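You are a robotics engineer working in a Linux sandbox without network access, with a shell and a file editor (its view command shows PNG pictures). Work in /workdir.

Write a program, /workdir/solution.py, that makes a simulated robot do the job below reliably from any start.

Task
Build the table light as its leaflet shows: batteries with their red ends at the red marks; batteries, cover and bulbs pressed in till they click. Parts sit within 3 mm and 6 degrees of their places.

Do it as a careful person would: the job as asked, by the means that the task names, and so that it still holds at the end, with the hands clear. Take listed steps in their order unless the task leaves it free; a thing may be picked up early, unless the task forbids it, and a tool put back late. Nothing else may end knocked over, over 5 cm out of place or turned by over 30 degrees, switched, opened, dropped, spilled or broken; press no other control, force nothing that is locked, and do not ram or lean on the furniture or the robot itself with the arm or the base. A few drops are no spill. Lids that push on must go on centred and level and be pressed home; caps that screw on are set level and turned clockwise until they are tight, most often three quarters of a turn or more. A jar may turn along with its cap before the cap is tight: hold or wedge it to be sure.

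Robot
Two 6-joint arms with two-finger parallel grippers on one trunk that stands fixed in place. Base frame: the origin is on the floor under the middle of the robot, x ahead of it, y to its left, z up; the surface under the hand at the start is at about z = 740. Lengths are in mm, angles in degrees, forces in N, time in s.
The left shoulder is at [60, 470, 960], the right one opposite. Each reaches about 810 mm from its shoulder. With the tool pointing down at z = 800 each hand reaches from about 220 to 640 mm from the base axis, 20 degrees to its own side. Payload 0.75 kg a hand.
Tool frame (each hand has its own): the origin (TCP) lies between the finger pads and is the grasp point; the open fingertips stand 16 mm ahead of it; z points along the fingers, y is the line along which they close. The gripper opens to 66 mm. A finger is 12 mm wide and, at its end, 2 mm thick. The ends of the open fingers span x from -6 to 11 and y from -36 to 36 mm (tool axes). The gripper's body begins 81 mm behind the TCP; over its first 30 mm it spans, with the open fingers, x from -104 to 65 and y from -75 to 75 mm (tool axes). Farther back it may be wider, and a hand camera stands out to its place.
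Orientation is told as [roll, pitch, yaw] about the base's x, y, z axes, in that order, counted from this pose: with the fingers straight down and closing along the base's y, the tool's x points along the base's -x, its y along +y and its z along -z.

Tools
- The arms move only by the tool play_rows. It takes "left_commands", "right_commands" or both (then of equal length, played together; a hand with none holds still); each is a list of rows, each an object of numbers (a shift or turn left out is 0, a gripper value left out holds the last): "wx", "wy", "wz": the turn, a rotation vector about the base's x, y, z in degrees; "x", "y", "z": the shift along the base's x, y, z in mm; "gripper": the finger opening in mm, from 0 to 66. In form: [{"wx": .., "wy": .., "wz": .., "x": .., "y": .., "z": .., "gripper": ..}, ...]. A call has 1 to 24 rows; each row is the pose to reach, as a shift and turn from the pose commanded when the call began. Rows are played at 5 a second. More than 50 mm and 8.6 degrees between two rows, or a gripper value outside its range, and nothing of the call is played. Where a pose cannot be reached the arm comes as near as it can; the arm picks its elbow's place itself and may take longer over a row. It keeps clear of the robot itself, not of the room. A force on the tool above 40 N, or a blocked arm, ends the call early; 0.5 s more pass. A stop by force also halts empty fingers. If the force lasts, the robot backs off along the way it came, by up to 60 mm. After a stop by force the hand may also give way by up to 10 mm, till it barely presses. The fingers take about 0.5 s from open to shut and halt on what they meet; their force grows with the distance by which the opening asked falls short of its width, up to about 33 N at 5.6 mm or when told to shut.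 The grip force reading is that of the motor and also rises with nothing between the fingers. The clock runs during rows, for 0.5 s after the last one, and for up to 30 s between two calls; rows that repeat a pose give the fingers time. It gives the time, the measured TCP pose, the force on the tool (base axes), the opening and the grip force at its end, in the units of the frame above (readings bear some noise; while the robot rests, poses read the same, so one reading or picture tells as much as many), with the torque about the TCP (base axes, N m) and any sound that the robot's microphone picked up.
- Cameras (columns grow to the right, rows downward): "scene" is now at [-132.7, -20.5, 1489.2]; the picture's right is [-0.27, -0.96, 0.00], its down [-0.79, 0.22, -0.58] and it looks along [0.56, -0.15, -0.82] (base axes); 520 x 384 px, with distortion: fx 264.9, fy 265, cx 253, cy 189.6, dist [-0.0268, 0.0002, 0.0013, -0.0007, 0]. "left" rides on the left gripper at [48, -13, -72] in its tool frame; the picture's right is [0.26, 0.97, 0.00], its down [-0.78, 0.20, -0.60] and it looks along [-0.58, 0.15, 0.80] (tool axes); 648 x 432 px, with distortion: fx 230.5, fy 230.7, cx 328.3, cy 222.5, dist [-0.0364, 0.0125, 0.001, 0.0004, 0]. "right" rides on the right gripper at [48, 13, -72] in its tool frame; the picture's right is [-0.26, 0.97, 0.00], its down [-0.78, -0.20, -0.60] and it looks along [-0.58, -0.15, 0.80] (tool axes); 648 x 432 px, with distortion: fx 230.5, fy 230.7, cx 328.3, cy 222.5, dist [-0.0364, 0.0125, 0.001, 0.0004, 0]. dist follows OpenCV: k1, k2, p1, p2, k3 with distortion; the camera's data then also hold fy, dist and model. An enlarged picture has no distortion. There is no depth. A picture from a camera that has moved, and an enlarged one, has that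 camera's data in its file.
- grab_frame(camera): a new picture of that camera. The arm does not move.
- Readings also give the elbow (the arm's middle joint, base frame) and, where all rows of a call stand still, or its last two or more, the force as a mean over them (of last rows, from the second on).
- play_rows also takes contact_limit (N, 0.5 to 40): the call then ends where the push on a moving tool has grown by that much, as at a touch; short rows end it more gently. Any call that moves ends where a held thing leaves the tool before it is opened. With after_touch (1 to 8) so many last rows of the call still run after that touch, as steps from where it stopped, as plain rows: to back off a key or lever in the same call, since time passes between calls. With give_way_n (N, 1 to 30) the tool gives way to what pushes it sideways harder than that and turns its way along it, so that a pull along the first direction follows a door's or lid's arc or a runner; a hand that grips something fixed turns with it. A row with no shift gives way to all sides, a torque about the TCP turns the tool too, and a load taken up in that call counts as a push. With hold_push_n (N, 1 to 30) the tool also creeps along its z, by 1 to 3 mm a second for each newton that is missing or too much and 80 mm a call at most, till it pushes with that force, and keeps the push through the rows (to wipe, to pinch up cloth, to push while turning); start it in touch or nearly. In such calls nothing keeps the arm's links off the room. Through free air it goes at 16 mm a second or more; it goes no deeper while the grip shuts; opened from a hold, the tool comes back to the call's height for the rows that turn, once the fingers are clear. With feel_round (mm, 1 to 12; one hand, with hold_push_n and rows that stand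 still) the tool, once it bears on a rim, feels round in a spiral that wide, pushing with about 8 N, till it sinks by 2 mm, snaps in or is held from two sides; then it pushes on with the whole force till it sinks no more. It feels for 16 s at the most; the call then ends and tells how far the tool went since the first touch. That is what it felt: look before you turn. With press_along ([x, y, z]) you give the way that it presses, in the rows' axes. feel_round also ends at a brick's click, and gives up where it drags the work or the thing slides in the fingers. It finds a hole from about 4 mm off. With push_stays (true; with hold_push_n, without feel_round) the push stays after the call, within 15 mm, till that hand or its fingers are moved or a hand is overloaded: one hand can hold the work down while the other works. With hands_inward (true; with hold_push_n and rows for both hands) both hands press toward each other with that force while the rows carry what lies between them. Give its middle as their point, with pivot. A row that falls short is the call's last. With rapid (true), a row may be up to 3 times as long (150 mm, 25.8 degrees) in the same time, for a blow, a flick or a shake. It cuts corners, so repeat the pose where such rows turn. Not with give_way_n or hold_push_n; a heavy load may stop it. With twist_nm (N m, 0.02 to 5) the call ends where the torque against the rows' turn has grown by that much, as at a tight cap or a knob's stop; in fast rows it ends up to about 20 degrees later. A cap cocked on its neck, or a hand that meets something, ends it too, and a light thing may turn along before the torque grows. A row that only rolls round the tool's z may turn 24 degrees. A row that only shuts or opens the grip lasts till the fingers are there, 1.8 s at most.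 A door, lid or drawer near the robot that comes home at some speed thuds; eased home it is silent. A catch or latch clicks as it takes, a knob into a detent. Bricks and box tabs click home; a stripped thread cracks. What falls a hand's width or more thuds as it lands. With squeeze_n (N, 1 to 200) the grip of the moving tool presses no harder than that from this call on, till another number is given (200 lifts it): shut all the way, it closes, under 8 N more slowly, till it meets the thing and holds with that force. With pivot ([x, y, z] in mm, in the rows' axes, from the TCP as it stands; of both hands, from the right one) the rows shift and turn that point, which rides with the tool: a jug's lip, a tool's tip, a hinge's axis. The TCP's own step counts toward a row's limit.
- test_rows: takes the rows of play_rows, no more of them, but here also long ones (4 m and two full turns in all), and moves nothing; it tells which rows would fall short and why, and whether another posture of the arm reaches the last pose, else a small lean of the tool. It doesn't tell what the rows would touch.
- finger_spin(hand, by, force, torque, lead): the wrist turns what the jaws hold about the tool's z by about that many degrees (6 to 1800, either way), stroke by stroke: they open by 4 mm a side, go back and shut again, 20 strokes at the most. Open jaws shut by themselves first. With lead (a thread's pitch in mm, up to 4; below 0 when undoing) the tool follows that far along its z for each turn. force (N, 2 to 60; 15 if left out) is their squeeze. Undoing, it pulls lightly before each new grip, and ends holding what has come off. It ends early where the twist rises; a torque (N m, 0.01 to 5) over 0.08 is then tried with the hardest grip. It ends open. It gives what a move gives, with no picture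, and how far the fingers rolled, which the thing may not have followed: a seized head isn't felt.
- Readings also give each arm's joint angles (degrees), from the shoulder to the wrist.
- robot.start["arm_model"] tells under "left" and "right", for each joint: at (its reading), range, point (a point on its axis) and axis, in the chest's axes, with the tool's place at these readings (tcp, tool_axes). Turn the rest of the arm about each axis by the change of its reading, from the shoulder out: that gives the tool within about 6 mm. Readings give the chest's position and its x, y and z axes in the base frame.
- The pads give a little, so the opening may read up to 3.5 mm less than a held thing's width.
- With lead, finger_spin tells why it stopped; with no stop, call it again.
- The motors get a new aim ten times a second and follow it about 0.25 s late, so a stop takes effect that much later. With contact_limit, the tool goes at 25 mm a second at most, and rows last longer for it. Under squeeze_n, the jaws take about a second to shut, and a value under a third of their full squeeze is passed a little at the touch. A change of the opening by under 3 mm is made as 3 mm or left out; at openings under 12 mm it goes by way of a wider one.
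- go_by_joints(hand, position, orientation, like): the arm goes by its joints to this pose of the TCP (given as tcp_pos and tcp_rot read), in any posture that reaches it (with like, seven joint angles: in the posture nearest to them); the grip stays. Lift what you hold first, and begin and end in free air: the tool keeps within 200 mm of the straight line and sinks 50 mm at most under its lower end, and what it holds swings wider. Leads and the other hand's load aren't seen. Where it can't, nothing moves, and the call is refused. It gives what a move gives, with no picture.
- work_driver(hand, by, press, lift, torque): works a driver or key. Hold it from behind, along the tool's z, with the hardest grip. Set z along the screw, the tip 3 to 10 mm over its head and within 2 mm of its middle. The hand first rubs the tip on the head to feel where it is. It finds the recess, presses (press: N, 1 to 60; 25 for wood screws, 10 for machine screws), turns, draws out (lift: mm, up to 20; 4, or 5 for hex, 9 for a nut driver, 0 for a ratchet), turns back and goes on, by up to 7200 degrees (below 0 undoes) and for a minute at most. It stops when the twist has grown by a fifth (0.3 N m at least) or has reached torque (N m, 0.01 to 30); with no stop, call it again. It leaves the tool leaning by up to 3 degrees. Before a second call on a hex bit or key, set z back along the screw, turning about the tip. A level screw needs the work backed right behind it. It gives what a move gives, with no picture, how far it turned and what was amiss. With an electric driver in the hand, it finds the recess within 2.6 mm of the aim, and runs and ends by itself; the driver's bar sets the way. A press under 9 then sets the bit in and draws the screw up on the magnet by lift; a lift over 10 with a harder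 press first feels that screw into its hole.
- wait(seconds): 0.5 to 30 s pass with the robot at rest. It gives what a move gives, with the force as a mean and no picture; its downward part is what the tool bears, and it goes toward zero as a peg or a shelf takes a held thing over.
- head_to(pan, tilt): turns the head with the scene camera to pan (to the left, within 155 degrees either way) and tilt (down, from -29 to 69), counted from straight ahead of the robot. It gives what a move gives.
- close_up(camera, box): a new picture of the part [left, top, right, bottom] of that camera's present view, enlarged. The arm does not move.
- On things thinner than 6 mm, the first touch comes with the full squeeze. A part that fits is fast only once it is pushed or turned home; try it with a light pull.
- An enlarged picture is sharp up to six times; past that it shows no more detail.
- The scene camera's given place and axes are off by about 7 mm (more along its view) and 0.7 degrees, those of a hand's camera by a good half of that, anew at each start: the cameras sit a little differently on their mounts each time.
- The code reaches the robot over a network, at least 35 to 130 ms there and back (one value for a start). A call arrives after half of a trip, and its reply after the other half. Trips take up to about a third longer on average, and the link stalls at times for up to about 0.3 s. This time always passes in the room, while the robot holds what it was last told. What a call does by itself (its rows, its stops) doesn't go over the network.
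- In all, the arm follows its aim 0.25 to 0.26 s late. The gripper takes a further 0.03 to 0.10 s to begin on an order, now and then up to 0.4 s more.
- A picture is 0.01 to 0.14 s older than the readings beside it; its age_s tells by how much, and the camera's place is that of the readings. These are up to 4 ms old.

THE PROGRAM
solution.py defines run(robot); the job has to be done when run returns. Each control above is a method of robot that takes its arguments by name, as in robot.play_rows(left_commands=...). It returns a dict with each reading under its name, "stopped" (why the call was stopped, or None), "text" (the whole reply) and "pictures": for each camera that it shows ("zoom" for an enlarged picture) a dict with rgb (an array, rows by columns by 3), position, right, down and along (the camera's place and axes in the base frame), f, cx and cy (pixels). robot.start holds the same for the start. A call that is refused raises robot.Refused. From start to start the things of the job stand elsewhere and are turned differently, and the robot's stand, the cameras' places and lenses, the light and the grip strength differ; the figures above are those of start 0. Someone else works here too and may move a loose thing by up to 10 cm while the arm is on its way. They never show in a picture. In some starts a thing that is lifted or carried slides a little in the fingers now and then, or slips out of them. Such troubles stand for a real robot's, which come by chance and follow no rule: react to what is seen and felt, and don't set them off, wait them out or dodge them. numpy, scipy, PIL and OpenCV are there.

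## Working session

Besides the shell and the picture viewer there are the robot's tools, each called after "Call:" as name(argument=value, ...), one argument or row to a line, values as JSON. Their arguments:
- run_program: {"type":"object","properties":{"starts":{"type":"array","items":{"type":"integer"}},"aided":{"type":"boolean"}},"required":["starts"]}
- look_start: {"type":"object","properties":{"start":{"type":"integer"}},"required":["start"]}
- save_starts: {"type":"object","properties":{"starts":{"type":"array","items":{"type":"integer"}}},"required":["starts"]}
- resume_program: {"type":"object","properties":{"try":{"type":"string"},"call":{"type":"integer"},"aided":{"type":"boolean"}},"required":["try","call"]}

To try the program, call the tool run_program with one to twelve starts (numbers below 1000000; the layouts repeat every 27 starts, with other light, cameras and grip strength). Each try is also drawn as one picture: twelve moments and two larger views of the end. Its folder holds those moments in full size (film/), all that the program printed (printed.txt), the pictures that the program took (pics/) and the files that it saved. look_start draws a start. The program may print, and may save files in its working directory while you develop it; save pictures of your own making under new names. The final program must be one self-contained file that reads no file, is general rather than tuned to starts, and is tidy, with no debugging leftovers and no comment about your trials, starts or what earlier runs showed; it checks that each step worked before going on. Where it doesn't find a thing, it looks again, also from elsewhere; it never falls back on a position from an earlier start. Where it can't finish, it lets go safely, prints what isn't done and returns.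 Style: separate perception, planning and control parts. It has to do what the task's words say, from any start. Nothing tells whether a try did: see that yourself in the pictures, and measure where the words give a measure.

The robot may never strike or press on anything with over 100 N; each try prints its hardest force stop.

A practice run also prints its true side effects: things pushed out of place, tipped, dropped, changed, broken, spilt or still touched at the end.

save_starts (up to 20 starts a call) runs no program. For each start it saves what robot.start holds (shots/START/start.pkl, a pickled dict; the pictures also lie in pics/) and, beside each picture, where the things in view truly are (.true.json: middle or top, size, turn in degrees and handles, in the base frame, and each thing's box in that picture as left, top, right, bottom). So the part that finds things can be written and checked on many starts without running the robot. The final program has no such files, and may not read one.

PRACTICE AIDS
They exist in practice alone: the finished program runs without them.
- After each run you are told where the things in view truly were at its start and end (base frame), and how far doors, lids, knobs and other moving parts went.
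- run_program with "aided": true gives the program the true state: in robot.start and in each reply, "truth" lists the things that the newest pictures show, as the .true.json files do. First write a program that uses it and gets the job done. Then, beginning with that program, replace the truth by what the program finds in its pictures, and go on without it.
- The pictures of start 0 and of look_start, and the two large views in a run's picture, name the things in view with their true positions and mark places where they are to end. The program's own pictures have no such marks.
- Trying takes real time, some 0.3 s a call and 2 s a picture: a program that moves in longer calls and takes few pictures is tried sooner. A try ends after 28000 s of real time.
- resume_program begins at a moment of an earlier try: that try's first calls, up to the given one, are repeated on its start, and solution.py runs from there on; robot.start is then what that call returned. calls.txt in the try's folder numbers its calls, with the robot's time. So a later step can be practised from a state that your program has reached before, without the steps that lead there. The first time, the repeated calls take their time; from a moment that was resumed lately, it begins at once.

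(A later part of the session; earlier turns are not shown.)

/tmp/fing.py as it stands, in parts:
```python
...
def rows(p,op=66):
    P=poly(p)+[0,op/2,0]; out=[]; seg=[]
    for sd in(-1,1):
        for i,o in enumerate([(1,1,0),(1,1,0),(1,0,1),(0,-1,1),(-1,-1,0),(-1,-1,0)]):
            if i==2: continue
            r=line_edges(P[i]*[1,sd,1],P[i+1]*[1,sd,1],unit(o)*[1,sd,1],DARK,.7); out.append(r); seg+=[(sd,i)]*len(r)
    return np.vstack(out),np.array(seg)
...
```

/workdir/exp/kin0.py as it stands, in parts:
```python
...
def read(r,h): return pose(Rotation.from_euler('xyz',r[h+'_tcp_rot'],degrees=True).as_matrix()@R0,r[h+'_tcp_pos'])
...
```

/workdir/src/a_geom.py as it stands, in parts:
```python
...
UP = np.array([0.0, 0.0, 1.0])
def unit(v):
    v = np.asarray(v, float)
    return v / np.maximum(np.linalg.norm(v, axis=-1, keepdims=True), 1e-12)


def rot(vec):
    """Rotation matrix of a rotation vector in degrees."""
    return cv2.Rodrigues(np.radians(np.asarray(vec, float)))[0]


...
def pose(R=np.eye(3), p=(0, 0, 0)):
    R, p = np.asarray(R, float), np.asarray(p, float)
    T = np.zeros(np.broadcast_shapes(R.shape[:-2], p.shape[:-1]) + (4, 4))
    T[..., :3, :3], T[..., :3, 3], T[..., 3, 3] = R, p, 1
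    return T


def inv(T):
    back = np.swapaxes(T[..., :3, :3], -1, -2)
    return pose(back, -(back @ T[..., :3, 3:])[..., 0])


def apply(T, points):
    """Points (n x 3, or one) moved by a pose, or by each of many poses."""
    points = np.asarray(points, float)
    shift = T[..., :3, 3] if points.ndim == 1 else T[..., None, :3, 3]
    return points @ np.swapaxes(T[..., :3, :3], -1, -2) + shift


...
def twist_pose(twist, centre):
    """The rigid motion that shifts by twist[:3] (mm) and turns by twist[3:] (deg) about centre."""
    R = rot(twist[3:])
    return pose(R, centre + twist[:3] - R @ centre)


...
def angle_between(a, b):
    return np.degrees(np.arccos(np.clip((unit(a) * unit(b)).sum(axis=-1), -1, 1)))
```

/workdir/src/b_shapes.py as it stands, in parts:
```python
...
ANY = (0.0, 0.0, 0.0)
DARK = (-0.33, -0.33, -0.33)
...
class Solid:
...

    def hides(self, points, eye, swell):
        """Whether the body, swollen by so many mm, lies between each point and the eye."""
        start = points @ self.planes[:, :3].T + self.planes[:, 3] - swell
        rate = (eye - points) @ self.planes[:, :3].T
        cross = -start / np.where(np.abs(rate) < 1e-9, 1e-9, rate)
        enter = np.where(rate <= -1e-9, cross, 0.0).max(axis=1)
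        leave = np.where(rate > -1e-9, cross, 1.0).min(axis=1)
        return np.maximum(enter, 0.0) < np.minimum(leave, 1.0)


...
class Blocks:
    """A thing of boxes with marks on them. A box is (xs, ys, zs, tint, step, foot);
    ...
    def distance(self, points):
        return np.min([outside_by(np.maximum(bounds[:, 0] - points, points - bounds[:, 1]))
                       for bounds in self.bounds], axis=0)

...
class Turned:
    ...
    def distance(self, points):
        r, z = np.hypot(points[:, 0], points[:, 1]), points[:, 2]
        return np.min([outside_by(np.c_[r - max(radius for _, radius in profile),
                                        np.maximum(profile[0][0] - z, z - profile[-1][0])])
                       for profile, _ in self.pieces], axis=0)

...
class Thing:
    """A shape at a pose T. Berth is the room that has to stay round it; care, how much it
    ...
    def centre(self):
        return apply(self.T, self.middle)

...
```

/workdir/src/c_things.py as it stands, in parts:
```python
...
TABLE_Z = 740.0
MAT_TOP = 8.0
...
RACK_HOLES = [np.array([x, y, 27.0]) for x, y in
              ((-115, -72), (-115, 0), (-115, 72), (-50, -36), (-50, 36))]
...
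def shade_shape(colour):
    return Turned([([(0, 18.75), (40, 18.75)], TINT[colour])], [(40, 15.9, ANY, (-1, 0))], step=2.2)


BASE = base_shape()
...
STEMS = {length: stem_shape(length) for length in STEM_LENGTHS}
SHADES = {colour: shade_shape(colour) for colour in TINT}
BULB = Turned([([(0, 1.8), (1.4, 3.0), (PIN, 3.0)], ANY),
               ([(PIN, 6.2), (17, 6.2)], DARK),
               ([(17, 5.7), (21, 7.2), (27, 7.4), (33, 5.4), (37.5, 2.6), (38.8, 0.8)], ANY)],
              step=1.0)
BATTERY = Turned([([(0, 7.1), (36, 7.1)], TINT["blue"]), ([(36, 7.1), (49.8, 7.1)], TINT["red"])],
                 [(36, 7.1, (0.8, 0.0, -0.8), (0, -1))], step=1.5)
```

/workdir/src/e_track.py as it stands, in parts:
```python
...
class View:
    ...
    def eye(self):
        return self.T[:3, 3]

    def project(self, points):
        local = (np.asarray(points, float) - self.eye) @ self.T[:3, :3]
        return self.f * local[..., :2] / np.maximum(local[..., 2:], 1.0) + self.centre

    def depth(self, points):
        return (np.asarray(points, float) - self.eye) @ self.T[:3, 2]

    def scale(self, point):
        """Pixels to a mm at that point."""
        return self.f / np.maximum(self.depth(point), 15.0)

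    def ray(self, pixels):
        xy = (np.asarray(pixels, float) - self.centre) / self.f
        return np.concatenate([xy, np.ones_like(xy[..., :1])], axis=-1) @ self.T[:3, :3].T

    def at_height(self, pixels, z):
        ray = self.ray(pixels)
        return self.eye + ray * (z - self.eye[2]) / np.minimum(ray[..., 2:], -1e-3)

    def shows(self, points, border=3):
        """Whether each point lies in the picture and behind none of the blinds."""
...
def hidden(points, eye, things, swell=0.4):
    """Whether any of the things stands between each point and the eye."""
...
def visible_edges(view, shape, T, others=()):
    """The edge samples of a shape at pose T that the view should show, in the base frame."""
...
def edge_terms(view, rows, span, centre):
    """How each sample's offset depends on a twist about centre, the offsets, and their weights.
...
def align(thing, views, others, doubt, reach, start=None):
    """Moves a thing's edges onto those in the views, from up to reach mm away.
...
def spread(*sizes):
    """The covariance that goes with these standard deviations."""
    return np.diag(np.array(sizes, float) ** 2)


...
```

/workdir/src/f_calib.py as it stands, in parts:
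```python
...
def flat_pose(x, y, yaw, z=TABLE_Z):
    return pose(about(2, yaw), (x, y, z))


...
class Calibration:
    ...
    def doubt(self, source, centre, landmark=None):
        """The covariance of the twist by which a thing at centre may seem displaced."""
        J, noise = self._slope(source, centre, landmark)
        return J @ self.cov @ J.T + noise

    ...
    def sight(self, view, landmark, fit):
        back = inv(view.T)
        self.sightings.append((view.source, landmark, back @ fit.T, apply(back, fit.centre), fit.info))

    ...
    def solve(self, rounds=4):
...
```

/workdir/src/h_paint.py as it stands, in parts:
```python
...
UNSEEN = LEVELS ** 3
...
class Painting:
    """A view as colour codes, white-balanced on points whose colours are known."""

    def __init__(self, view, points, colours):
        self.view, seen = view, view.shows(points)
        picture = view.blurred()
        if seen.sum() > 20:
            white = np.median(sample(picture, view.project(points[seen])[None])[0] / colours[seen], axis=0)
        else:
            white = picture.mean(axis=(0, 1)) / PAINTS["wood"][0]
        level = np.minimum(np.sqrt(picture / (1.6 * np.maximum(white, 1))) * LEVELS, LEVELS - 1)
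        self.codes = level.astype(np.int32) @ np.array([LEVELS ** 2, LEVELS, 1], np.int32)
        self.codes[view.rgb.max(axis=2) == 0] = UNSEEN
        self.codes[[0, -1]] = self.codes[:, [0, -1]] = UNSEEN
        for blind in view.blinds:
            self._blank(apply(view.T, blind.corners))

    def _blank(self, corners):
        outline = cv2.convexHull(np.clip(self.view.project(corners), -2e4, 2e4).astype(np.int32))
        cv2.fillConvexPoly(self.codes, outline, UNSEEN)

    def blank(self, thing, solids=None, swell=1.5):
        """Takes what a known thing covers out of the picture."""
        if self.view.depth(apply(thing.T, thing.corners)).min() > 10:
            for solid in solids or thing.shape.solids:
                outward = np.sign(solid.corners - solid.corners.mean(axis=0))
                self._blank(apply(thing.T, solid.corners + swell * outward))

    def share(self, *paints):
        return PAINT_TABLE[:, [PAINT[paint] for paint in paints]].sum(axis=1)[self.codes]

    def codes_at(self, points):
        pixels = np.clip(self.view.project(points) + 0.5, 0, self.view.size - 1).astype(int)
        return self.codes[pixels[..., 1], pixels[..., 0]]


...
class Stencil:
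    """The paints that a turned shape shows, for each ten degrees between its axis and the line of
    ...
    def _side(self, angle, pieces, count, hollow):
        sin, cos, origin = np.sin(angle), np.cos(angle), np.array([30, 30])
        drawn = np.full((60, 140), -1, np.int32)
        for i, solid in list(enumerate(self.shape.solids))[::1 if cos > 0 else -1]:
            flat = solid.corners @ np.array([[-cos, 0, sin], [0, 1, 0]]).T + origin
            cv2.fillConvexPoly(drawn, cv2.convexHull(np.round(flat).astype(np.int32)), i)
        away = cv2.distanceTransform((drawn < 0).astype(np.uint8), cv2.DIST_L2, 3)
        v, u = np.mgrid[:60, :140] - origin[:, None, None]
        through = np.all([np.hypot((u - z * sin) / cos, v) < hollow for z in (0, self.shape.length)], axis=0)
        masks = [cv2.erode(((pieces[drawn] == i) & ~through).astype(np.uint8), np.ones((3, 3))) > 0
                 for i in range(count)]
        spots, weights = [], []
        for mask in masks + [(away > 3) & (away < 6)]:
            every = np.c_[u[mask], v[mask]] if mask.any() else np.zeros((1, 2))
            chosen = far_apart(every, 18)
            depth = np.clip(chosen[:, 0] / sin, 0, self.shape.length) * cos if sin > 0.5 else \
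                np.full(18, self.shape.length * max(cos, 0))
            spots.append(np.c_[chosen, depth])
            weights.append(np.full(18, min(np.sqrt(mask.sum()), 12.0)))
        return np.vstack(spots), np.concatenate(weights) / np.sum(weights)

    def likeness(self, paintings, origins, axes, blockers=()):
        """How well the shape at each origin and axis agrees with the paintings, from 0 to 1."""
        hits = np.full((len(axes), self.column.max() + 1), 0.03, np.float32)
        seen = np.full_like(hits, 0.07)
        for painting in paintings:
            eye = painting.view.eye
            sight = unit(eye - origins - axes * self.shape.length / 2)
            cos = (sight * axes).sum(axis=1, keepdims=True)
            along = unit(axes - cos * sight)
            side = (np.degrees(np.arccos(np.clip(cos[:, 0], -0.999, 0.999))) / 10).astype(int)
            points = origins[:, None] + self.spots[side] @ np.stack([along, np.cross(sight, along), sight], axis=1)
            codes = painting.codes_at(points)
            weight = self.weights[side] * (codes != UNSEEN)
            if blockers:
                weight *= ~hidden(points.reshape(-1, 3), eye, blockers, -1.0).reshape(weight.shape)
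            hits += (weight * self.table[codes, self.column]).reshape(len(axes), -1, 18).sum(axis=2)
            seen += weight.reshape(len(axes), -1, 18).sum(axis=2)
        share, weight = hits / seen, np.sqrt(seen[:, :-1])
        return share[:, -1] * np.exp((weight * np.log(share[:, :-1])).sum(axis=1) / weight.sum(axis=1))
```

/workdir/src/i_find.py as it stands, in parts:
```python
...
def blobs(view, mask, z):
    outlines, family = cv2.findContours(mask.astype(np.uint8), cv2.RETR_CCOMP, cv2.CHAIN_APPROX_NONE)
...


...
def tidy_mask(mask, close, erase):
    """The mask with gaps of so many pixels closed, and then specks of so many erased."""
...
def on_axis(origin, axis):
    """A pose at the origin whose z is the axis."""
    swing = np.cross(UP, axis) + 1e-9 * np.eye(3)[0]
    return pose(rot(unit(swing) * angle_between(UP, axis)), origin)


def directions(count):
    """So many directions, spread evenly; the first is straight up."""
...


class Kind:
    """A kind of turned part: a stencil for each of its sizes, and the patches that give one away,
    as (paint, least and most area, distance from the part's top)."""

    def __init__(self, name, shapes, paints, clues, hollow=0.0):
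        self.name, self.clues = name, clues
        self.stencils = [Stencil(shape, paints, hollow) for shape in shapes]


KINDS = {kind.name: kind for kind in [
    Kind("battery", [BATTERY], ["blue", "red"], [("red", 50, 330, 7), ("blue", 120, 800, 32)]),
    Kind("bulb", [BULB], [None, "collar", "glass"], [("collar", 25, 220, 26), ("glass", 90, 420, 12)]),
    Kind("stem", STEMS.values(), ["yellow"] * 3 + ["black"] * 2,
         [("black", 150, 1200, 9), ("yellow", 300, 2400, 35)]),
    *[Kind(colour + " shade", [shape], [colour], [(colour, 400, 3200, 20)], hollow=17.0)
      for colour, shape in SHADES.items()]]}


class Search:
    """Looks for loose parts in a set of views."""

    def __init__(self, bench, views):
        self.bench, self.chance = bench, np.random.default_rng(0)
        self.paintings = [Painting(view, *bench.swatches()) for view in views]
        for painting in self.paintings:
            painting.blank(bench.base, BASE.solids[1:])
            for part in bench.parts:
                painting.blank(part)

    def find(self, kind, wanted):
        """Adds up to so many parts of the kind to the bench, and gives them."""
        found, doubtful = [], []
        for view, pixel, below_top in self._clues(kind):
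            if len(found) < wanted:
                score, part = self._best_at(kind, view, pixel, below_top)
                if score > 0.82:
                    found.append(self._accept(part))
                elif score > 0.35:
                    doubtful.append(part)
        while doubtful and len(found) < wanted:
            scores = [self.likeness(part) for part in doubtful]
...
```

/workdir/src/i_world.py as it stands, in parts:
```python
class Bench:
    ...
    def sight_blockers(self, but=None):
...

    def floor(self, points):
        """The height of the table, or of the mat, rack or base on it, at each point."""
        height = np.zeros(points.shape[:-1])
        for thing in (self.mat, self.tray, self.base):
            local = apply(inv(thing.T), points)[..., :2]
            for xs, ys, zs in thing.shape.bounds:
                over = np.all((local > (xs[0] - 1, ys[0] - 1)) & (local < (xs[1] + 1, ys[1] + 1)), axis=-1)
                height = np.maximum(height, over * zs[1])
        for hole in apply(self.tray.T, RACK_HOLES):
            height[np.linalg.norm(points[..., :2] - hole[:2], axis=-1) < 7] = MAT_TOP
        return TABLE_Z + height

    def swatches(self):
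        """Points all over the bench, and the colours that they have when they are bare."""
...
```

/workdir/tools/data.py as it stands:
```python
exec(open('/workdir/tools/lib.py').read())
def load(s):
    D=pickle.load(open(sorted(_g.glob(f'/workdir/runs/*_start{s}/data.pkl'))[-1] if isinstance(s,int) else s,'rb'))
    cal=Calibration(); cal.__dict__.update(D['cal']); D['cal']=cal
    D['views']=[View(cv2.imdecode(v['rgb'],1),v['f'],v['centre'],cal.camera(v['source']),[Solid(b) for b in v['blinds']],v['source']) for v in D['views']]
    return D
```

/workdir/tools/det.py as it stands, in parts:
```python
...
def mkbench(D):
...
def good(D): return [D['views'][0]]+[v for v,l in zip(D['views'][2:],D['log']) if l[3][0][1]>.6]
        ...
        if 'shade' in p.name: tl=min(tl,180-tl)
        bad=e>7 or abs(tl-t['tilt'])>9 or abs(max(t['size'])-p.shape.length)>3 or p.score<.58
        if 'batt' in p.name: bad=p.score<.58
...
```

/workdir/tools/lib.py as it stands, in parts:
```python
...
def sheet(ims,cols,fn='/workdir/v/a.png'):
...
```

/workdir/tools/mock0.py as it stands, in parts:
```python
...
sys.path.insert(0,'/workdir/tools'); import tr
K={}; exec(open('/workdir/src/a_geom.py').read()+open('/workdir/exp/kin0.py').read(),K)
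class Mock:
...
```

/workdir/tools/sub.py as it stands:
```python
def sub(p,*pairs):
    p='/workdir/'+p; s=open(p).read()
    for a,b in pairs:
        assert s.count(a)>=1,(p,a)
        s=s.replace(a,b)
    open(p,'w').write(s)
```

```bash
cd /workdir && python3 - <<'E'
exec(open('tools/sub.py').read())
sub('src/b_shapes.py',('''    def hides(self, points, eye, swell):
        """Whether the body, swollen by so many mm, lies between each point and the eye."""
        start = points @ self.planes[:, :3].T + self.planes[:, 3] - swell
        rate = (eye - points) @ self.planes[:, :3].T
        cross = -start / np.where(np.abs(rate) < 1e-9, 1e-9, rate)
        enter = np.where(rate <= -1e-9, cross, 0.0).max(axis=1)
        leave = np.where(rate > -1e-9, cross, 1.0).min(axis=1)
        return np.maximum(enter, 0.0) < np.minimum(leave, 1.0)
''','''    def met_at(self, points, eye, swell):
        """At what share of the way from the eye to each point the body, swollen by so many mm,
        is met; 1 if it is not."""
        start = eye @ self.planes[:, :3].T + self.planes[:, 3] - swell
        rate = (points - eye) @ self.planes[:, :3].T
        cross = -start / np.where(np.abs(rate) < 1e-9, 1e-9, rate)
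        enter = np.maximum(np.where(rate <= -1e-9, cross, 0.0).max(axis=1), 0.0)
        leave = np.minimum(np.where(rate > -1e-9, cross, 1.0).min(axis=1), 1.0)
        return np.where(enter < leave, enter, 1.0)

    def hides(self, points, eye, swell):
        return self.met_at(points, eye, swell) < 1
'''))
sub('src/h_paint.py',('''    """A view as colour codes, white-balanced on points whose colours are known."""

    def __init__(self, view, points, colours):
''','''    """A view as colour codes, white-balanced on points whose colours are known, with the depth
    at which the scenery ends its sight."""

    def __init__(self, view, points, colours, scenery):
'''),('''            self._blank(apply(view.T, blind.corners))
''','''            self._blank(apply(view.T, blind.corners))
        pixels = np.stack(np.meshgrid(*(np.arange(2, size + 4, 4) for size in view.size)), axis=-1)
        far = view.eye + 2000 * view.ray(pixels.reshape(-1, 2))
        met = [solid.met_at(apply(inv(thing.T), far), apply(inv(thing.T), view.eye), 0.0)
               for thing in scenery for solid in thing.shape.solids[:3]]
        self.depth = 2000 * np.min(met, axis=0).reshape(pixels.shape[:2])
'''),('''        pixels = np.clip(self.view.project(points) + 0.5, 0, self.view.size - 1).astype(int)
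        return self.codes[pixels[..., 1], pixels[..., 0]]
''','''        u, v = np.moveaxis(np.clip(self.view.project(points) + 0.5, 0, self.view.size - 1).astype(int), -1, 0)
        return np.where(self.view.depth(points) < self.depth[v // 4, u // 4] + 14, self.codes[v, u], UNSEEN)
'''),(", blockers=()):","):"),('''            if blockers:
                weight *= ~hidden(points.reshape(-1, 3), eye, blockers, -1.0).reshape(weight.shape)
''',''),('''        masks = [cv2.erode(((pieces[drawn] == i) & ~through).astype(np.uint8), np.ones((3, 3))) > 0
                 for i in range(count)]
''','''        inner = [cv2.distanceTransform(((pieces[drawn] == i) & ~through).astype(np.uint8), cv2.DIST_L2, 3)
                 for i in range(count)]
        masks = [depth > np.clip(depth.max() - 1, 1, 2.2) for depth in inner]
'''))
s=open('src/i_find.py').read(); a=s.index('class Kind:')
s=s[:a]+'''class Kind:
    """A kind of turned part: a stencil for each of its sizes; the patches that give one away, as
    (paint, least and most area, distance from the part's top); the tilts at which it comes to
    rest; and the likeness that leaves no doubt."""

    def __init__(self, name, shapes, paints, clues, rests, sure, hollow=0.0):
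        self.name, self.clues, self.rests, self.sure = name, clues, np.array(rests, float), sure
        self.stencils = [Stencil(shape, paints, hollow) for shape in shapes]

    def rested(self, axes):
        """The axes, tipped to the nearest tilt at which the part rests."""
        tilt = np.radians(self.rests[np.abs(angle_between(axes, UP)[:, None] - self.rests).argmin(axis=1)])
        return np.c_[unit(axes[:, :2]) * np.sin(tilt)[:, None], np.cos(tilt)]


KINDS = {kind.name: kind for kind in [
    Kind("battery", [BATTERY], ["blue", "red"], [("red", 50, 330, 7), ("blue", 120, 800, 32)], [90], 0.75),
    Kind("bulb", [BULB], [None, "collar", "glass"], [("collar", 25, 220, 26), ("glass", 90, 420, 12)],
         [0, 86], 0.66),
    Kind("stem", STEMS.values(), ["yellow"] * 3 + ["black"] * 2,
         [("black", 150, 1200, 9), ("yellow", 300, 2400, 35)], [0, 84], 0.62),
    *[Kind(colour + " shade", [shape], [colour], [(colour, 400, 3200, 20)], [0, 90], 0.82, hollow=17.0)
      for colour, shape in SHADES.items()]]}


class Search:
    """Looks for loose parts in a set of views."""

    def __init__(self, bench, views):
        self.bench, self.chance = bench, np.random.default_rng(0)
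        self.paintings = [Painting(view, *bench.swatches(), (bench.tray, bench.base)) for view in views]
        for painting in self.paintings:
            painting.blank(bench.base, BASE.solids[1:])
            for part in bench.parts:
                painting.blank(part)

    def find(self, kind, wanted):
        """Adds up to so many parts of the kind to the bench, and gives them."""
        found, doubtful = [], []
        for view, pixel, below_top in self._clues(kind):
            if len(found) == wanted:
                break
            score, part = self._best_at(kind, view, pixel, below_top)
            if score > kind.sure and self.likeness(part):
                found.append(self._accept(part))
            elif score > 0.35:
                doubtful.append(part)
        while doubtful and len(found) < wanted:
            scores = [self.likeness(part) for part in doubtful]
            if max(scores) < 0.65 * kind.sure:
                break
            found.append(self._accept(doubtful.pop(int(np.argmax(scores)))))
        return found

    def likeness(self, part):
        if any(other.distance(part.centre[None])[0] < 2 for other in self.bench.parts if other is not part):
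            return 0.0
        kind = KINDS[part.name]
        stencil = next(stencil for stencil in kind.stencils if stencil.shape is part.shape)
        axes = part.T[None, :3, 2]
        return self._score(kind, stencil, self.paintings, part.T[:3, 3] + part.shape.length * axes, axes)[0]

    def _accept(self, part):
        part.score = self.likeness(part)
        for painting in self.paintings:
            painting.blank(part)
        self.bench.parts.append(part)
        return part

    def _clues(self, kind):
        for paint, least, most, below_top in kind.clues:
            for painting in self.paintings:
                view = painting.view
                for blob in blobs(view, tidy_mask(painting.share(paint) > 0.5, 5, 3), TABLE_Z + 20):
                    area = cv2.contourArea(blob.outline.astype(np.float32)) / view.scale(blob.centre) ** 2
                    u, v = blob.outline.astype(int).T
                    if least < area < most and np.mean(painting.codes[v, u] == UNSEEN) < 0.6:
                        yield view, blob.pixel, below_top

    def _afloat(self, shape, tops, axes):
        """How far the part would be above what is under it, and above the table."""
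        z, r = np.array([spot for profile, _ in shape.pieces for spot in profile], float).T
        spots = tops[:, None] + (z[:, None] - shape.length) * axes[:, None]
        lowest = spots[..., 2] - r * np.sqrt(np.maximum(1 - axes[:, 2:] ** 2, 0))
        return (lowest - self.bench.floor(spots)).min(axis=1), lowest.min(axis=1) - TABLE_Z

    def _score(self, kind, stencil, paintings, tops, axes):
        """The likeness, lowered where the part would lean, float or lie within the table."""
        over_floor, over_table = self._afloat(stencil.shape, tops, axes)
        amiss = np.clip(over_floor - 2, 0, 20) / 40 + np.maximum(-over_table - 2, 0) / 15
        amiss += 0.07 * np.minimum(angle_between(axes, kind.rested(axes)) / 6, 1)
        return stencil.likeness(paintings, tops - stencil.shape.length * axes, axes) / (1 + amiss)

    def _best_at(self, kind, view, pixel, below_top):
        """The part of that kind that best explains a patch at the pixel, and its score."""
        heights = np.arange(TABLE_Z + 5, TABLE_Z + 45 + kind.stencils[-1].shape.length - below_top, 6)
        anchors = np.array([view.at_height(pixel, z) for z in heights])
        paintings = [painting for painting in self.paintings if painting.view.shows(anchors).any()]
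        ways = directions(110)[:55 + 55 * ("shade" not in kind.name)]
        axes = np.repeat(ways, len(anchors), axis=0)
        tops = np.tile(anchors, (len(ways), 1)) + below_top * axes
        score = kind.stencils[0].likeness(paintings, tops - kind.stencils[0].shape.length * axes, axes)
        best = (score - 0.0005 * tops[:, 2]).argmax()
        if score[best] < 0.25:
            return 0.0, None
        climbs = [self._climb(kind, stencil, paintings, tops[best], axes[best]) for stencil in kind.stencils]
        score, shape, T = max(climbs, key=lambda climb: climb[0])
        return score, Thing(kind.name, shape, T)

    def _climb(self, kind, stencil, paintings, top, axis):
        """Betters a pose by trying others round it; half of them are put at rest."""
        length = stencil.shape.length
        for size in (5.0, 4.0, 3.0, 2.0, 1.3, 0.8):
            steps = size * np.vstack([np.zeros(6), self.chance.normal(size=(119, 6)) * 0.7])
            axes = unit(length * axis + steps[:, :3] - 1.5 * steps[:, 3:])
            tops = top + steps[:, :3]
            rested = kind.rested(axes[60:])
            tops[60:] += min(length, 40) / 2 * (rested - axes[60:])
            axes[60:] = rested
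            tops[90:, 2] -= self._afloat(stencil.shape, tops[90:], axes[90:])[0]
            score = self._score(kind, stencil, paintings, tops, axes)
            top, axis = tops[score.argmax()], axes[score.argmax()]
        return score.max(), stencil.shape, on_axis(top - length * axis, axis)
'''
open('src/i_find.py','w').write(s)
sub('src/i_world.py',('''                over = np.all((local > (xs[0] - 1, ys[0] - 1)) & (local < (xs[1] + 1, ys[1] + 1)), axis=-1)
''','''                rim = 0 if zs[1] < 20 else 4
                over = np.all((local > (xs[0] + rim, ys[0] + rim)) & (local < (xs[1] - rim, ys[1] - rim)), axis=-1)
'''),("axis=-1) < 7]","axis=-1) < 12]"))
sub('tools/det.py',("p.score<.58","p.score<.5"),("abs(tl-t['tilt'])>9","abs(tl-t['tilt'])>7"))
E
(python3 tools/det.py 0 5 7 2 4 6 8 > /tmp/o1 &  python3 tools/det.py 1 3 13 9 10 11 >/tmp/o2; wait; cat /tmp/o1 /tmp/o2)
```

```text
0 17 6s off [ 1. -1.  0.] min 0.59 ['yellow shade40 sc0.81 e4 tilt0/15 yellow shade [ 266. -346.  762.]', 'bulb39 sc0.78 e1 tilt125/116 push-in bulb [275. 107. 752.]']
5 17 7s off [-5.  5. -1.] min 0.58 []
7 17 8s off [ 8. -4. -0.] min 0.47 ['yellow shade40 sc0.72 e9 tilt8/0 yellow shade [ 530. -329.  770.]', 'purple shade40 sc0.86 e6 tilt0/16 purple shade [ 215. -326.  761.]', 'stem80 sc0.47 e30 tilt84/39 tall stem [608. 285. 757.]', 'bulb39 sc0.73 e3 tilt122/86 push-in bulb [469. 367. 755.]', 'bulb39 sc0.51 e14 tilt20/1 push-in bulb [272. 340. 760.]']
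2 17 9s off [-5.  4. -0.] min 0.54 ['red shade40 sc0.70 e6 tilt10/0 red shade [ 556. -256.  764.]', 'yellow shade40 sc0.83 e12 tilt19/23 yellow shade [ 258. -340.  765.]', 'green shade40 sc0.81 e8 tilt10/0 green shade [ 537. -331.  770.]', 'purple shade40 sc0.91 e8 tilt0/0 purple shade [ 405. -373.  769.]', 'stem100 sc0.54 e10 tilt2/0 tall stem [304. 399. 789.]']
4 17 9s off [-9. -3.  0.] min 0.52 ['yellow shade40 sc0.70 e5 tilt8/0 yellow shade [ 533. -308.  766.]', 'stem60 sc0.64 e5 tilt19/0 short stem [314. 255. 778.]', 'stem80 sc0.56 e2 tilt8/0 tall stem [431. 163. 799.]']
6 17 9s off [ 1. -0. -0.] min 0.5 ['red shade40 sc0.61 e4 tilt13/0 red shade [ 429. -300.  769.]', 'yellow shade40 sc0.76 e5 tilt17/0 yellow shade [ 527. -298.  768.]', 'blue shade40 sc0.78 e3 tilt11/0 blue shade [ 504. -175.  769.]', 'battery50 sc0.50 e328 tilt92/0 blue shade [807. -57. 749.]', 'bulb39 sc0.66 e2 tilt105/116 push-in bulb [241. 179. 752.]']
8 17 10s off [-6.  4. -0.] min 0.58 ['red shade40 sc0.78 e11 tilt0/13 red shade [ 220. -147.  762.]', 'yellow shade40 sc0.74 e5 tilt11/0 yellow shade [ 532. -216.  765.]', 'green shade40 sc0.68 e8 tilt2/0 green shade [ 402. -304.  771.]', 'purple shade40 sc0.83 e8 tilt0/0 purple shade [ 472. -289.  768.]', 'stem60 sc0.58 e10 tilt84/85 medium stem [447. 211. 766.]']
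1 17 14s off [ 4. -0. -0.] min 0.54 ['red shade40 sc0.84 e5 tilt0/17 red shade [ 221. -380.  761.]', 'purple shade40 sc0.75 e5 tilt0/14 purple shade [ 212. -276.  760.]']
3 17 9s off [ 1. -4. -0.] min 0.55 ['stem80 sc0.61 e8 tilt11/0 medium stem [401. 215. 787.]']
13 17 8s off [-4.  3.  0.] min 0.53 ['red shade40 sc0.85 e11 tilt0/15 red shade [ 261. -355.  761.]', 'yellow shade40 sc0.66 e8 tilt5/0 yellow shade [ 301. -279.  771.]', 'green shade40 sc0.70 e9 tilt17/0 green shade [ 370. -240.  770.]', 'stem100 sc0.66 e8 tilt0/0 tall stem [346. 381. 791.]', 'stem60 sc0.53 e212 tilt84/0 short stem [365. 625. 758.]', 'bulb39 sc0.67 e2 tilt86/77 push-in bulb [293. 404. 753.]']
9 17 10s off [ 3. -0. -1.] min 0.56 ['red shade40 sc0.66 e5 tilt23/0 red shade [ 343. -393.  771.]', 'yellow shade40 sc0.83 e4 tilt0/15 yellow shade [ 226. -427.  762.]']
10 17 9s off [-4.  0.  0.] min 0.55 ['red shade40 sc0.78 e3 tilt1/15 red shade [ 246. -262.  762.]', 'yellow shade40 sc0.63 e2 tilt12/0 yellow shade [ 342. -368.  768.]', 'stem100 sc0.58 e8 tilt9/0 tall stem [495. 273. 795.]']
11 17 11s off [ 2. -3. -0.] min 0.51 []
```

```bash
cd /workdir && cat > /tmp/a.py <<'E'
__name__='x'; exec(open('/workdir/tools/det.py').read())
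def crop(v,rows,c,mm,px=300):
    z=px/(mm*v.scale(c)); M=np.c_[z*np.eye(2),px/2-z*v.project(c)]; im=cv2.warpAffine(np.clip((v.rgb[...,::-1]/255.)**.7*270,0,255).astype(np.uint8),M,(px,px),flags=cv2.INTER_CUBIC)
    if len(rows):
      for q in v.project(rows[:,:3]): cv2.circle(im,tuple(((M@np.r_[q,1])*16).astype(int).tolist()),14,(0,255,0),-1,cv2.LINE_AA,4)
    return im
open('/workdir/tools/lib.py','a').write(open('/tmp/a.py').read().split('\n',1)[1].split("open('/work")[0]) if 'def crop' not in open('/workdir/tools/lib.py').read() else 0
ims=[]
for s,names in((9,('red','yellow')),(13,('green',))):
    D=load(s); V=[v for v in good(D) if v.source[0]!='left']
    for n,l,T in pickle.load(open(f'/tmp/parts{s}.pkl','rb')):
        if n.split()[0] in names:
            th=Thing(n,SHADES[n.split()[0]],T); c=th.centre; th.T=pose(p=c-20*UP); vs=[v for v in V if v.shows(c).any()]
            g=align(th,vs,(),spread(4,4,4,10,10,1),5.); print(n,angle_between(g.T[:3,2],UP),g.share,g.centre); th.T=g.T
            row=[crop(v,visible_edges(v,th.shape,align(th,[v],(),spread(2,2,2,1,1,1),3.).T),th.centre,70) for v in vs[:6]]; ims+=row+[row[0]*0]*(6-len(row))
L=[l for l in pickle.load(open('runs/008_start3/log.pkl','rb')) if l.get('name') in('shade','cover')]
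print(L[0].keys())
sheet(ims,6)
E
python3 /tmp/a.py; cat tools/geofit.py | head -20
```

```text
red shade 1.17368026418774 0.8880597014925373 [ 348.16 -394.58  769.07]
yellow shade 13.913125204762618 0.8217270194986073 [ 225.02 -425.5   766.02]
green shade 0.4450553920294366 0.7850746268656716 [ 372.24 -239.23  768.74]
dict_keys(['kind', 'name', 'h', 'q', 'r', 'full', 'zoom', 'tgt'])
def geofit(make,P,obs,spans=(4,3,2,2),fixed=(),prior=None,sig=1.0):
    """obs: list of [view,T,others]; refines P (dict) and each T."""
    keys=[k for k in P if k not in fixed]
    for span in spans:
        S=make(P); Ss=[make({**P,k:P[k]+2e-3}) for k in keys]
        H=np.eye(len(keys))/sig**2; g=np.zeros(len(keys)); res=[]
        for o in obs:
            v,T,others=o; pr=prior(o) if prior else np.diag(1/np.array([9,9,9,5,5,5.])**2)
            f=align(lambda G:[(v,visible_edges(v,S,G@T,others))],T[:3,3],pr,spans=(span,span)); o[1]=T=f.motion@T
            rows=visible_edges(v,S,T,others)
            if len(rows)<20: continue
            J,off,m=edge_terms(v,rows,span,T[:3,3]); px,n=edge_pixels(v,rows); D=[]
            from scipy.spatial import cKDTree
            for s in Ss:
                r2=visible_edges(v,s,T,others); d,i=cKDTree(r2[:,:9]).query(rows[:,:9])
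                D.append(np.where(d<.02,((v.project(r2[i,:3])-px)*n).sum(1)/2e-3,0))
            D=np.array(D).T; w=m/(1+(off/(.4*span))**2)**2
            A=J.T@(w[:,None]*J)+pr; B=J.T@(w[:,None]*D); K=np.linalg.solve(A,B)
            H+=D.T@(w[:,None]*D)-B.T@K; g+=D.T@(w*off)-K.T@(J.T@(w*off)); res.append(f.share)
        d=np.linalg.solve(H,g)
```

View /workdir/v/a.png

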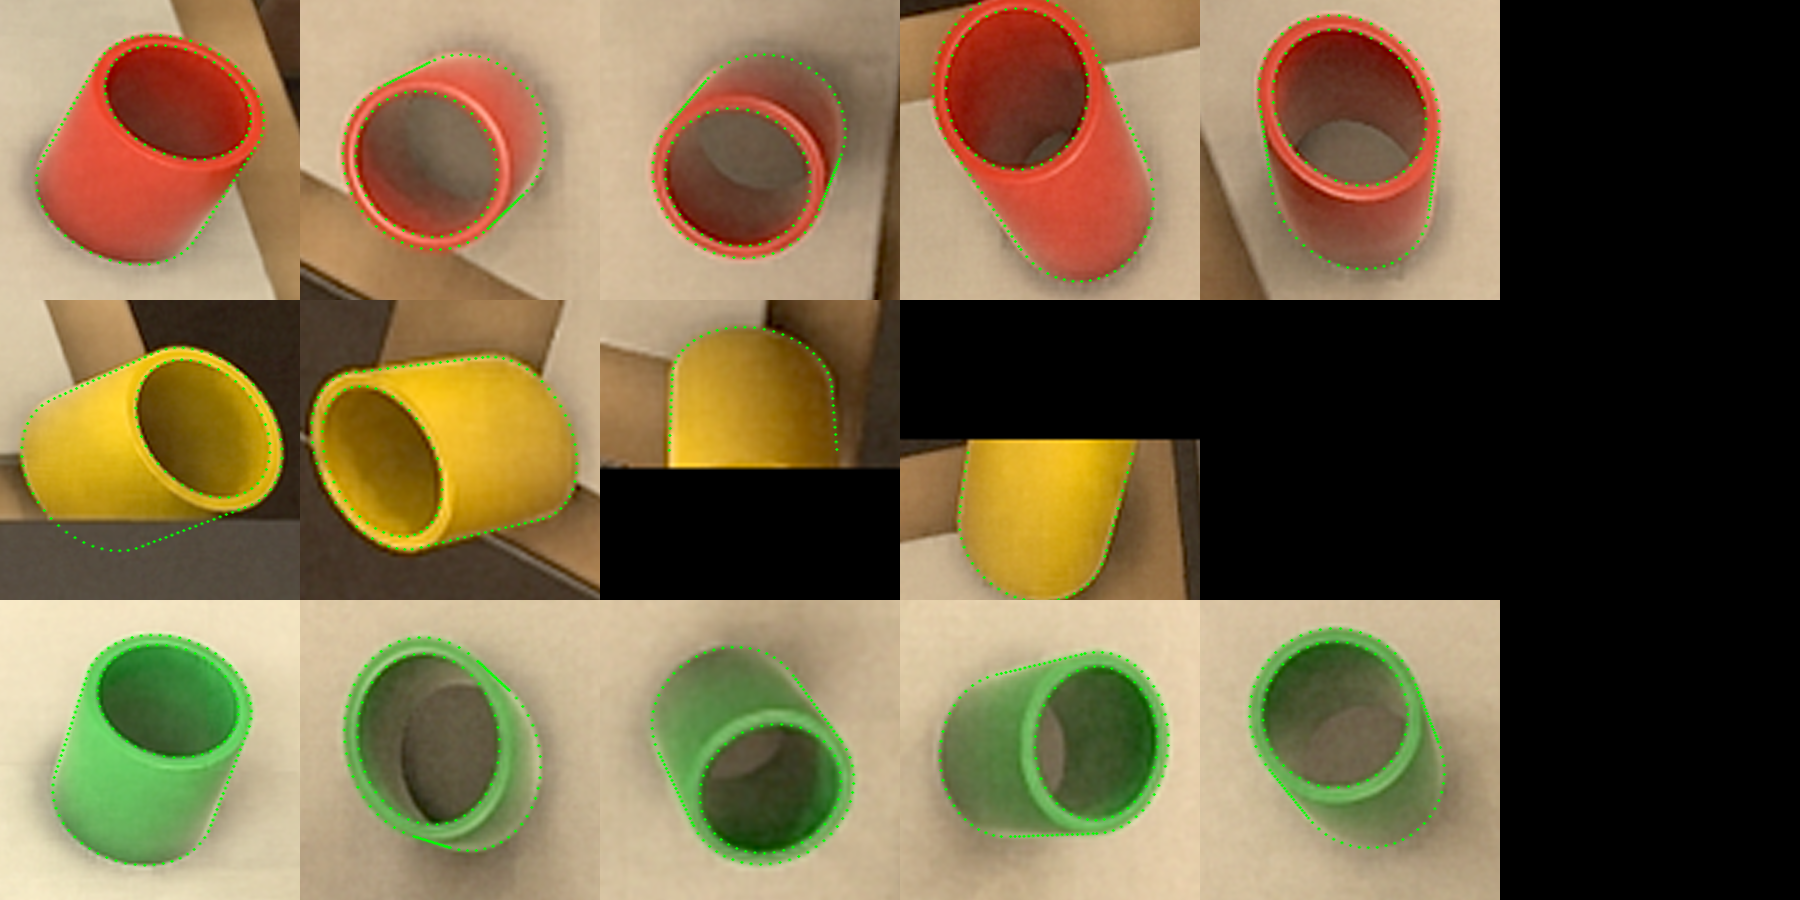

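```bash
cd /workdir && python3 - <<'E'
exec(open('tools/sub.py').read())
sub('src/c_things.py',("[(40, 15.9, ANY, (-1, 0))]","[(39.9, 15.9, DARK, (1, 0))]"))
sub('src/i_find.py',('''        part.score = self.likeness(part)
        for painting''','''        part.score = self.likeness(part)
        views = [painting.view for painting in self.paintings if painting.view.shows(part.centre).any()]
        part.T = refit(part, views, self.bench.sight_blockers(), spread(3, 3, 3, 8, 8, 8)).T if views else part.T
        for painting'''),('''class Search:''','''def refit(part, views, others, doubt):
    """The best fit of a part's edges, begun where it is believed to be or with it at rest there."""
    axis = KINDS[part.name].rested(part.T[None, :3, 2])[0]
    at_rest = twist_pose(np.r_[0, 0, 0, turn_between(part.T[:3, 2], axis)], part.centre) @ part.T
    return max((align(part, views, others, doubt, 4.0, start) for start in (at_rest, part.T)),
               key=lambda fit: fit.share)


class Search:'''),('''    swing = np.cross(UP, axis) + 1e-9 * np.eye(3)[0]
    return pose(rot(unit(swing) * angle_between(UP, axis)), origin)''','''    return pose(rot(turn_between(UP, axis)), origin)'''),
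('''        over_floor, over_table''','''        over_floor, over_table'''),
('''        return (lowest - self.bench.floor(spots)).min(axis=1), lowest.min(axis=1) - TABLE_Z''','''        floor = np.minimum(self.bench.floor(spots), np.where(axes[:, 2:] > 0.9, TABLE_Z + MAT_TOP, np.inf))
        return (lowest - floor).min(axis=1), lowest.min(axis=1) - TABLE_Z'''))
sub('src/i_world.py',('''        for hole in apply(self.tray.T, RACK_HOLES):
            height[np.linalg.norm(points[..., :2] - hole[:2], axis=-1) < 12] = MAT_TOP
''',''),('''                rim = 0 if zs[1] < 20 else 4
                over = np.all((local > (xs[0] + rim, ys[0] + rim)) & (local < (xs[1] - rim, ys[1] - rim)), axis=-1)
''','''                over = np.all((local > (xs[0], ys[0])) & (local < (xs[1], ys[1])), axis=-1)
'''))
open('src/a_geom.py','a').write('''

def turn_between(a, b):
    """The least turn, as a rotation vector, that takes direction a to direction b."""
    return unit(np.cross(a, b) + (1e-9, 2e-9, 0)) * angle_between(a, b)
''')
E
cat > /tmp/a.py <<'E'
__name__='x'; exec(open('/workdir/tools/det.py').read())
L=[l for l in pickle.load(open('runs/008_start3/log.pkl','rb')) if l.get('name') in('cover',)]
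print([t for k in('full','zoom','r') for t in (L[0][k].get('truth',[]) if isinstance(L[0][k],dict) else []) if 'cover' in t['name']][:1])
def mk(l,w,h): return Blocks([((-l/2,l/2),(-w/2,w/2),(0,h),DARK,1.5,True)])
obs=[]
for s in(2,4,5,7,8):
    D=load(s); b=mkbench(D); V=[v for v in good(D) if v.source[0]!='left']; p=Painting(V[0],*b.swatches(),(b.tray,b.base)); p.blank(b.base)
    bl=[x for x in blobs(V[0],tidy_mask(p.share('black','collar')>.5,7,7),760) if 105<x.length<150 and 22<x.width<60][0]
    th=Thing('c',mk(120,27,22),flat_pose(*bl.centre[:2],bl.yaw,748)); th.T=align(th,V,(),spread(5,5,1,.3,.3,4),6).T
    obs+=[(v,th.T) for v in V if v.shows(apply(th.T,th.corners)).mean()>.8]
P=np.array([120,27,22.])
for it in range(4):
    H=np.eye(3)*.01; g=np.zeros(3); ims=[]
    for k,(v,T) in enumerate(obs):
        th=Thing('c',mk(*P),T); dbt=spread(2,2,1.,.3,.3,1); f=align(th,[v],(),dbt,2.5); rows=visible_edges(v,th.shape,f.T); J,off,m=edge_terms(v,rows,1.2,f.centre)
        loc=apply(inv(f.T),rows[:,:3])/P; Dv=np.stack([(J[:,:3]@f.T[:3,i])*loc[:,i] for i in range(3)],1); w=m/(1+(off/.4)**2)**2
        A=J.T@(w[:,None]*J)+np.linalg.inv(dbt); B=J.T@(w[:,None]*Dv); K=np.linalg.solve(A,B); H+=Dv.T@(w[:,None]*Dv)-B.T@K; g+=Dv.T@(w*off)-K.T@(J.T@(w*off))
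        ims.append(crop(v,rows,f.centre,150,330))
    P=P+np.linalg.solve(H,g); print(P)
z=L[0]['zoom']; z=z['pictures']['zoom'] if 'pictures' in z else z
sheet(ims[:10]+[cv2.resize(np.clip((z['rgb'][...,::-1]/255.)**.6*280,0,255).astype(np.uint8),(495,330))[:,i:i+330] for i in(0,165)],6)
E
python3 /tmp/a.py
```

```text
[]
[120.22  28.35  21.78]
[120.54  28.9   21.26]
[120.84  29.09  21.04]
[121.07  29.15  20.95]
```

View /workdir/v/a.png

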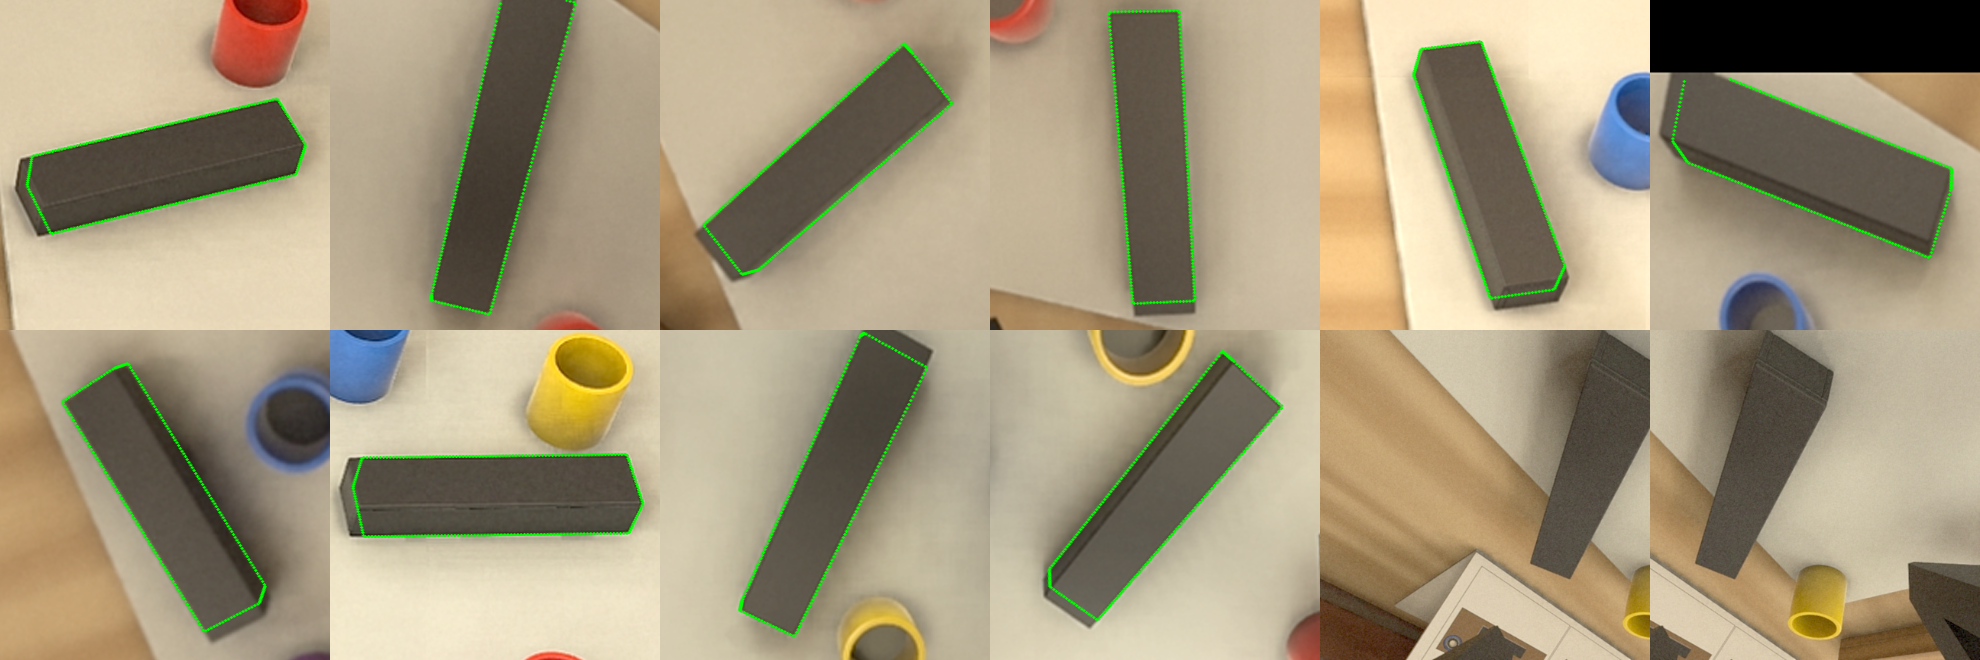

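```bash
cd /workdir && sed -i 's/mk(120,27,22)/mk(127,29,21)/; s/P=np.array(\[120,27,22.\])/P=np.array([127,29,21.])/' /tmp/a.py && python3 /tmp/a.py && cat > /tmp/b.py <<'E'
exec(open('/workdir/tools/lib.py').read())
L=[l for l in pickle.load(open('runs/008_start3/log.pkl','rb')) if l.get('name') in('hold','hold2','hold3','hold4')]
ims=[]
for l in L:
    z=l['zoom']; z=z['pictures']['zoom'] if 'pictures' in z else z
    ims.append(np.clip((z['rgb'][...,::-1]/255.)**.55*290,0,255).astype(np.uint8))
sheet(ims,2,'v/b.png')
E
python3 /tmp/b.py
```

```text
[]
[127.    29.02  21.17]
[127.04  29.03  21.19]
[127.07  29.04  21.19]
[127.08  29.04  21.19]
```

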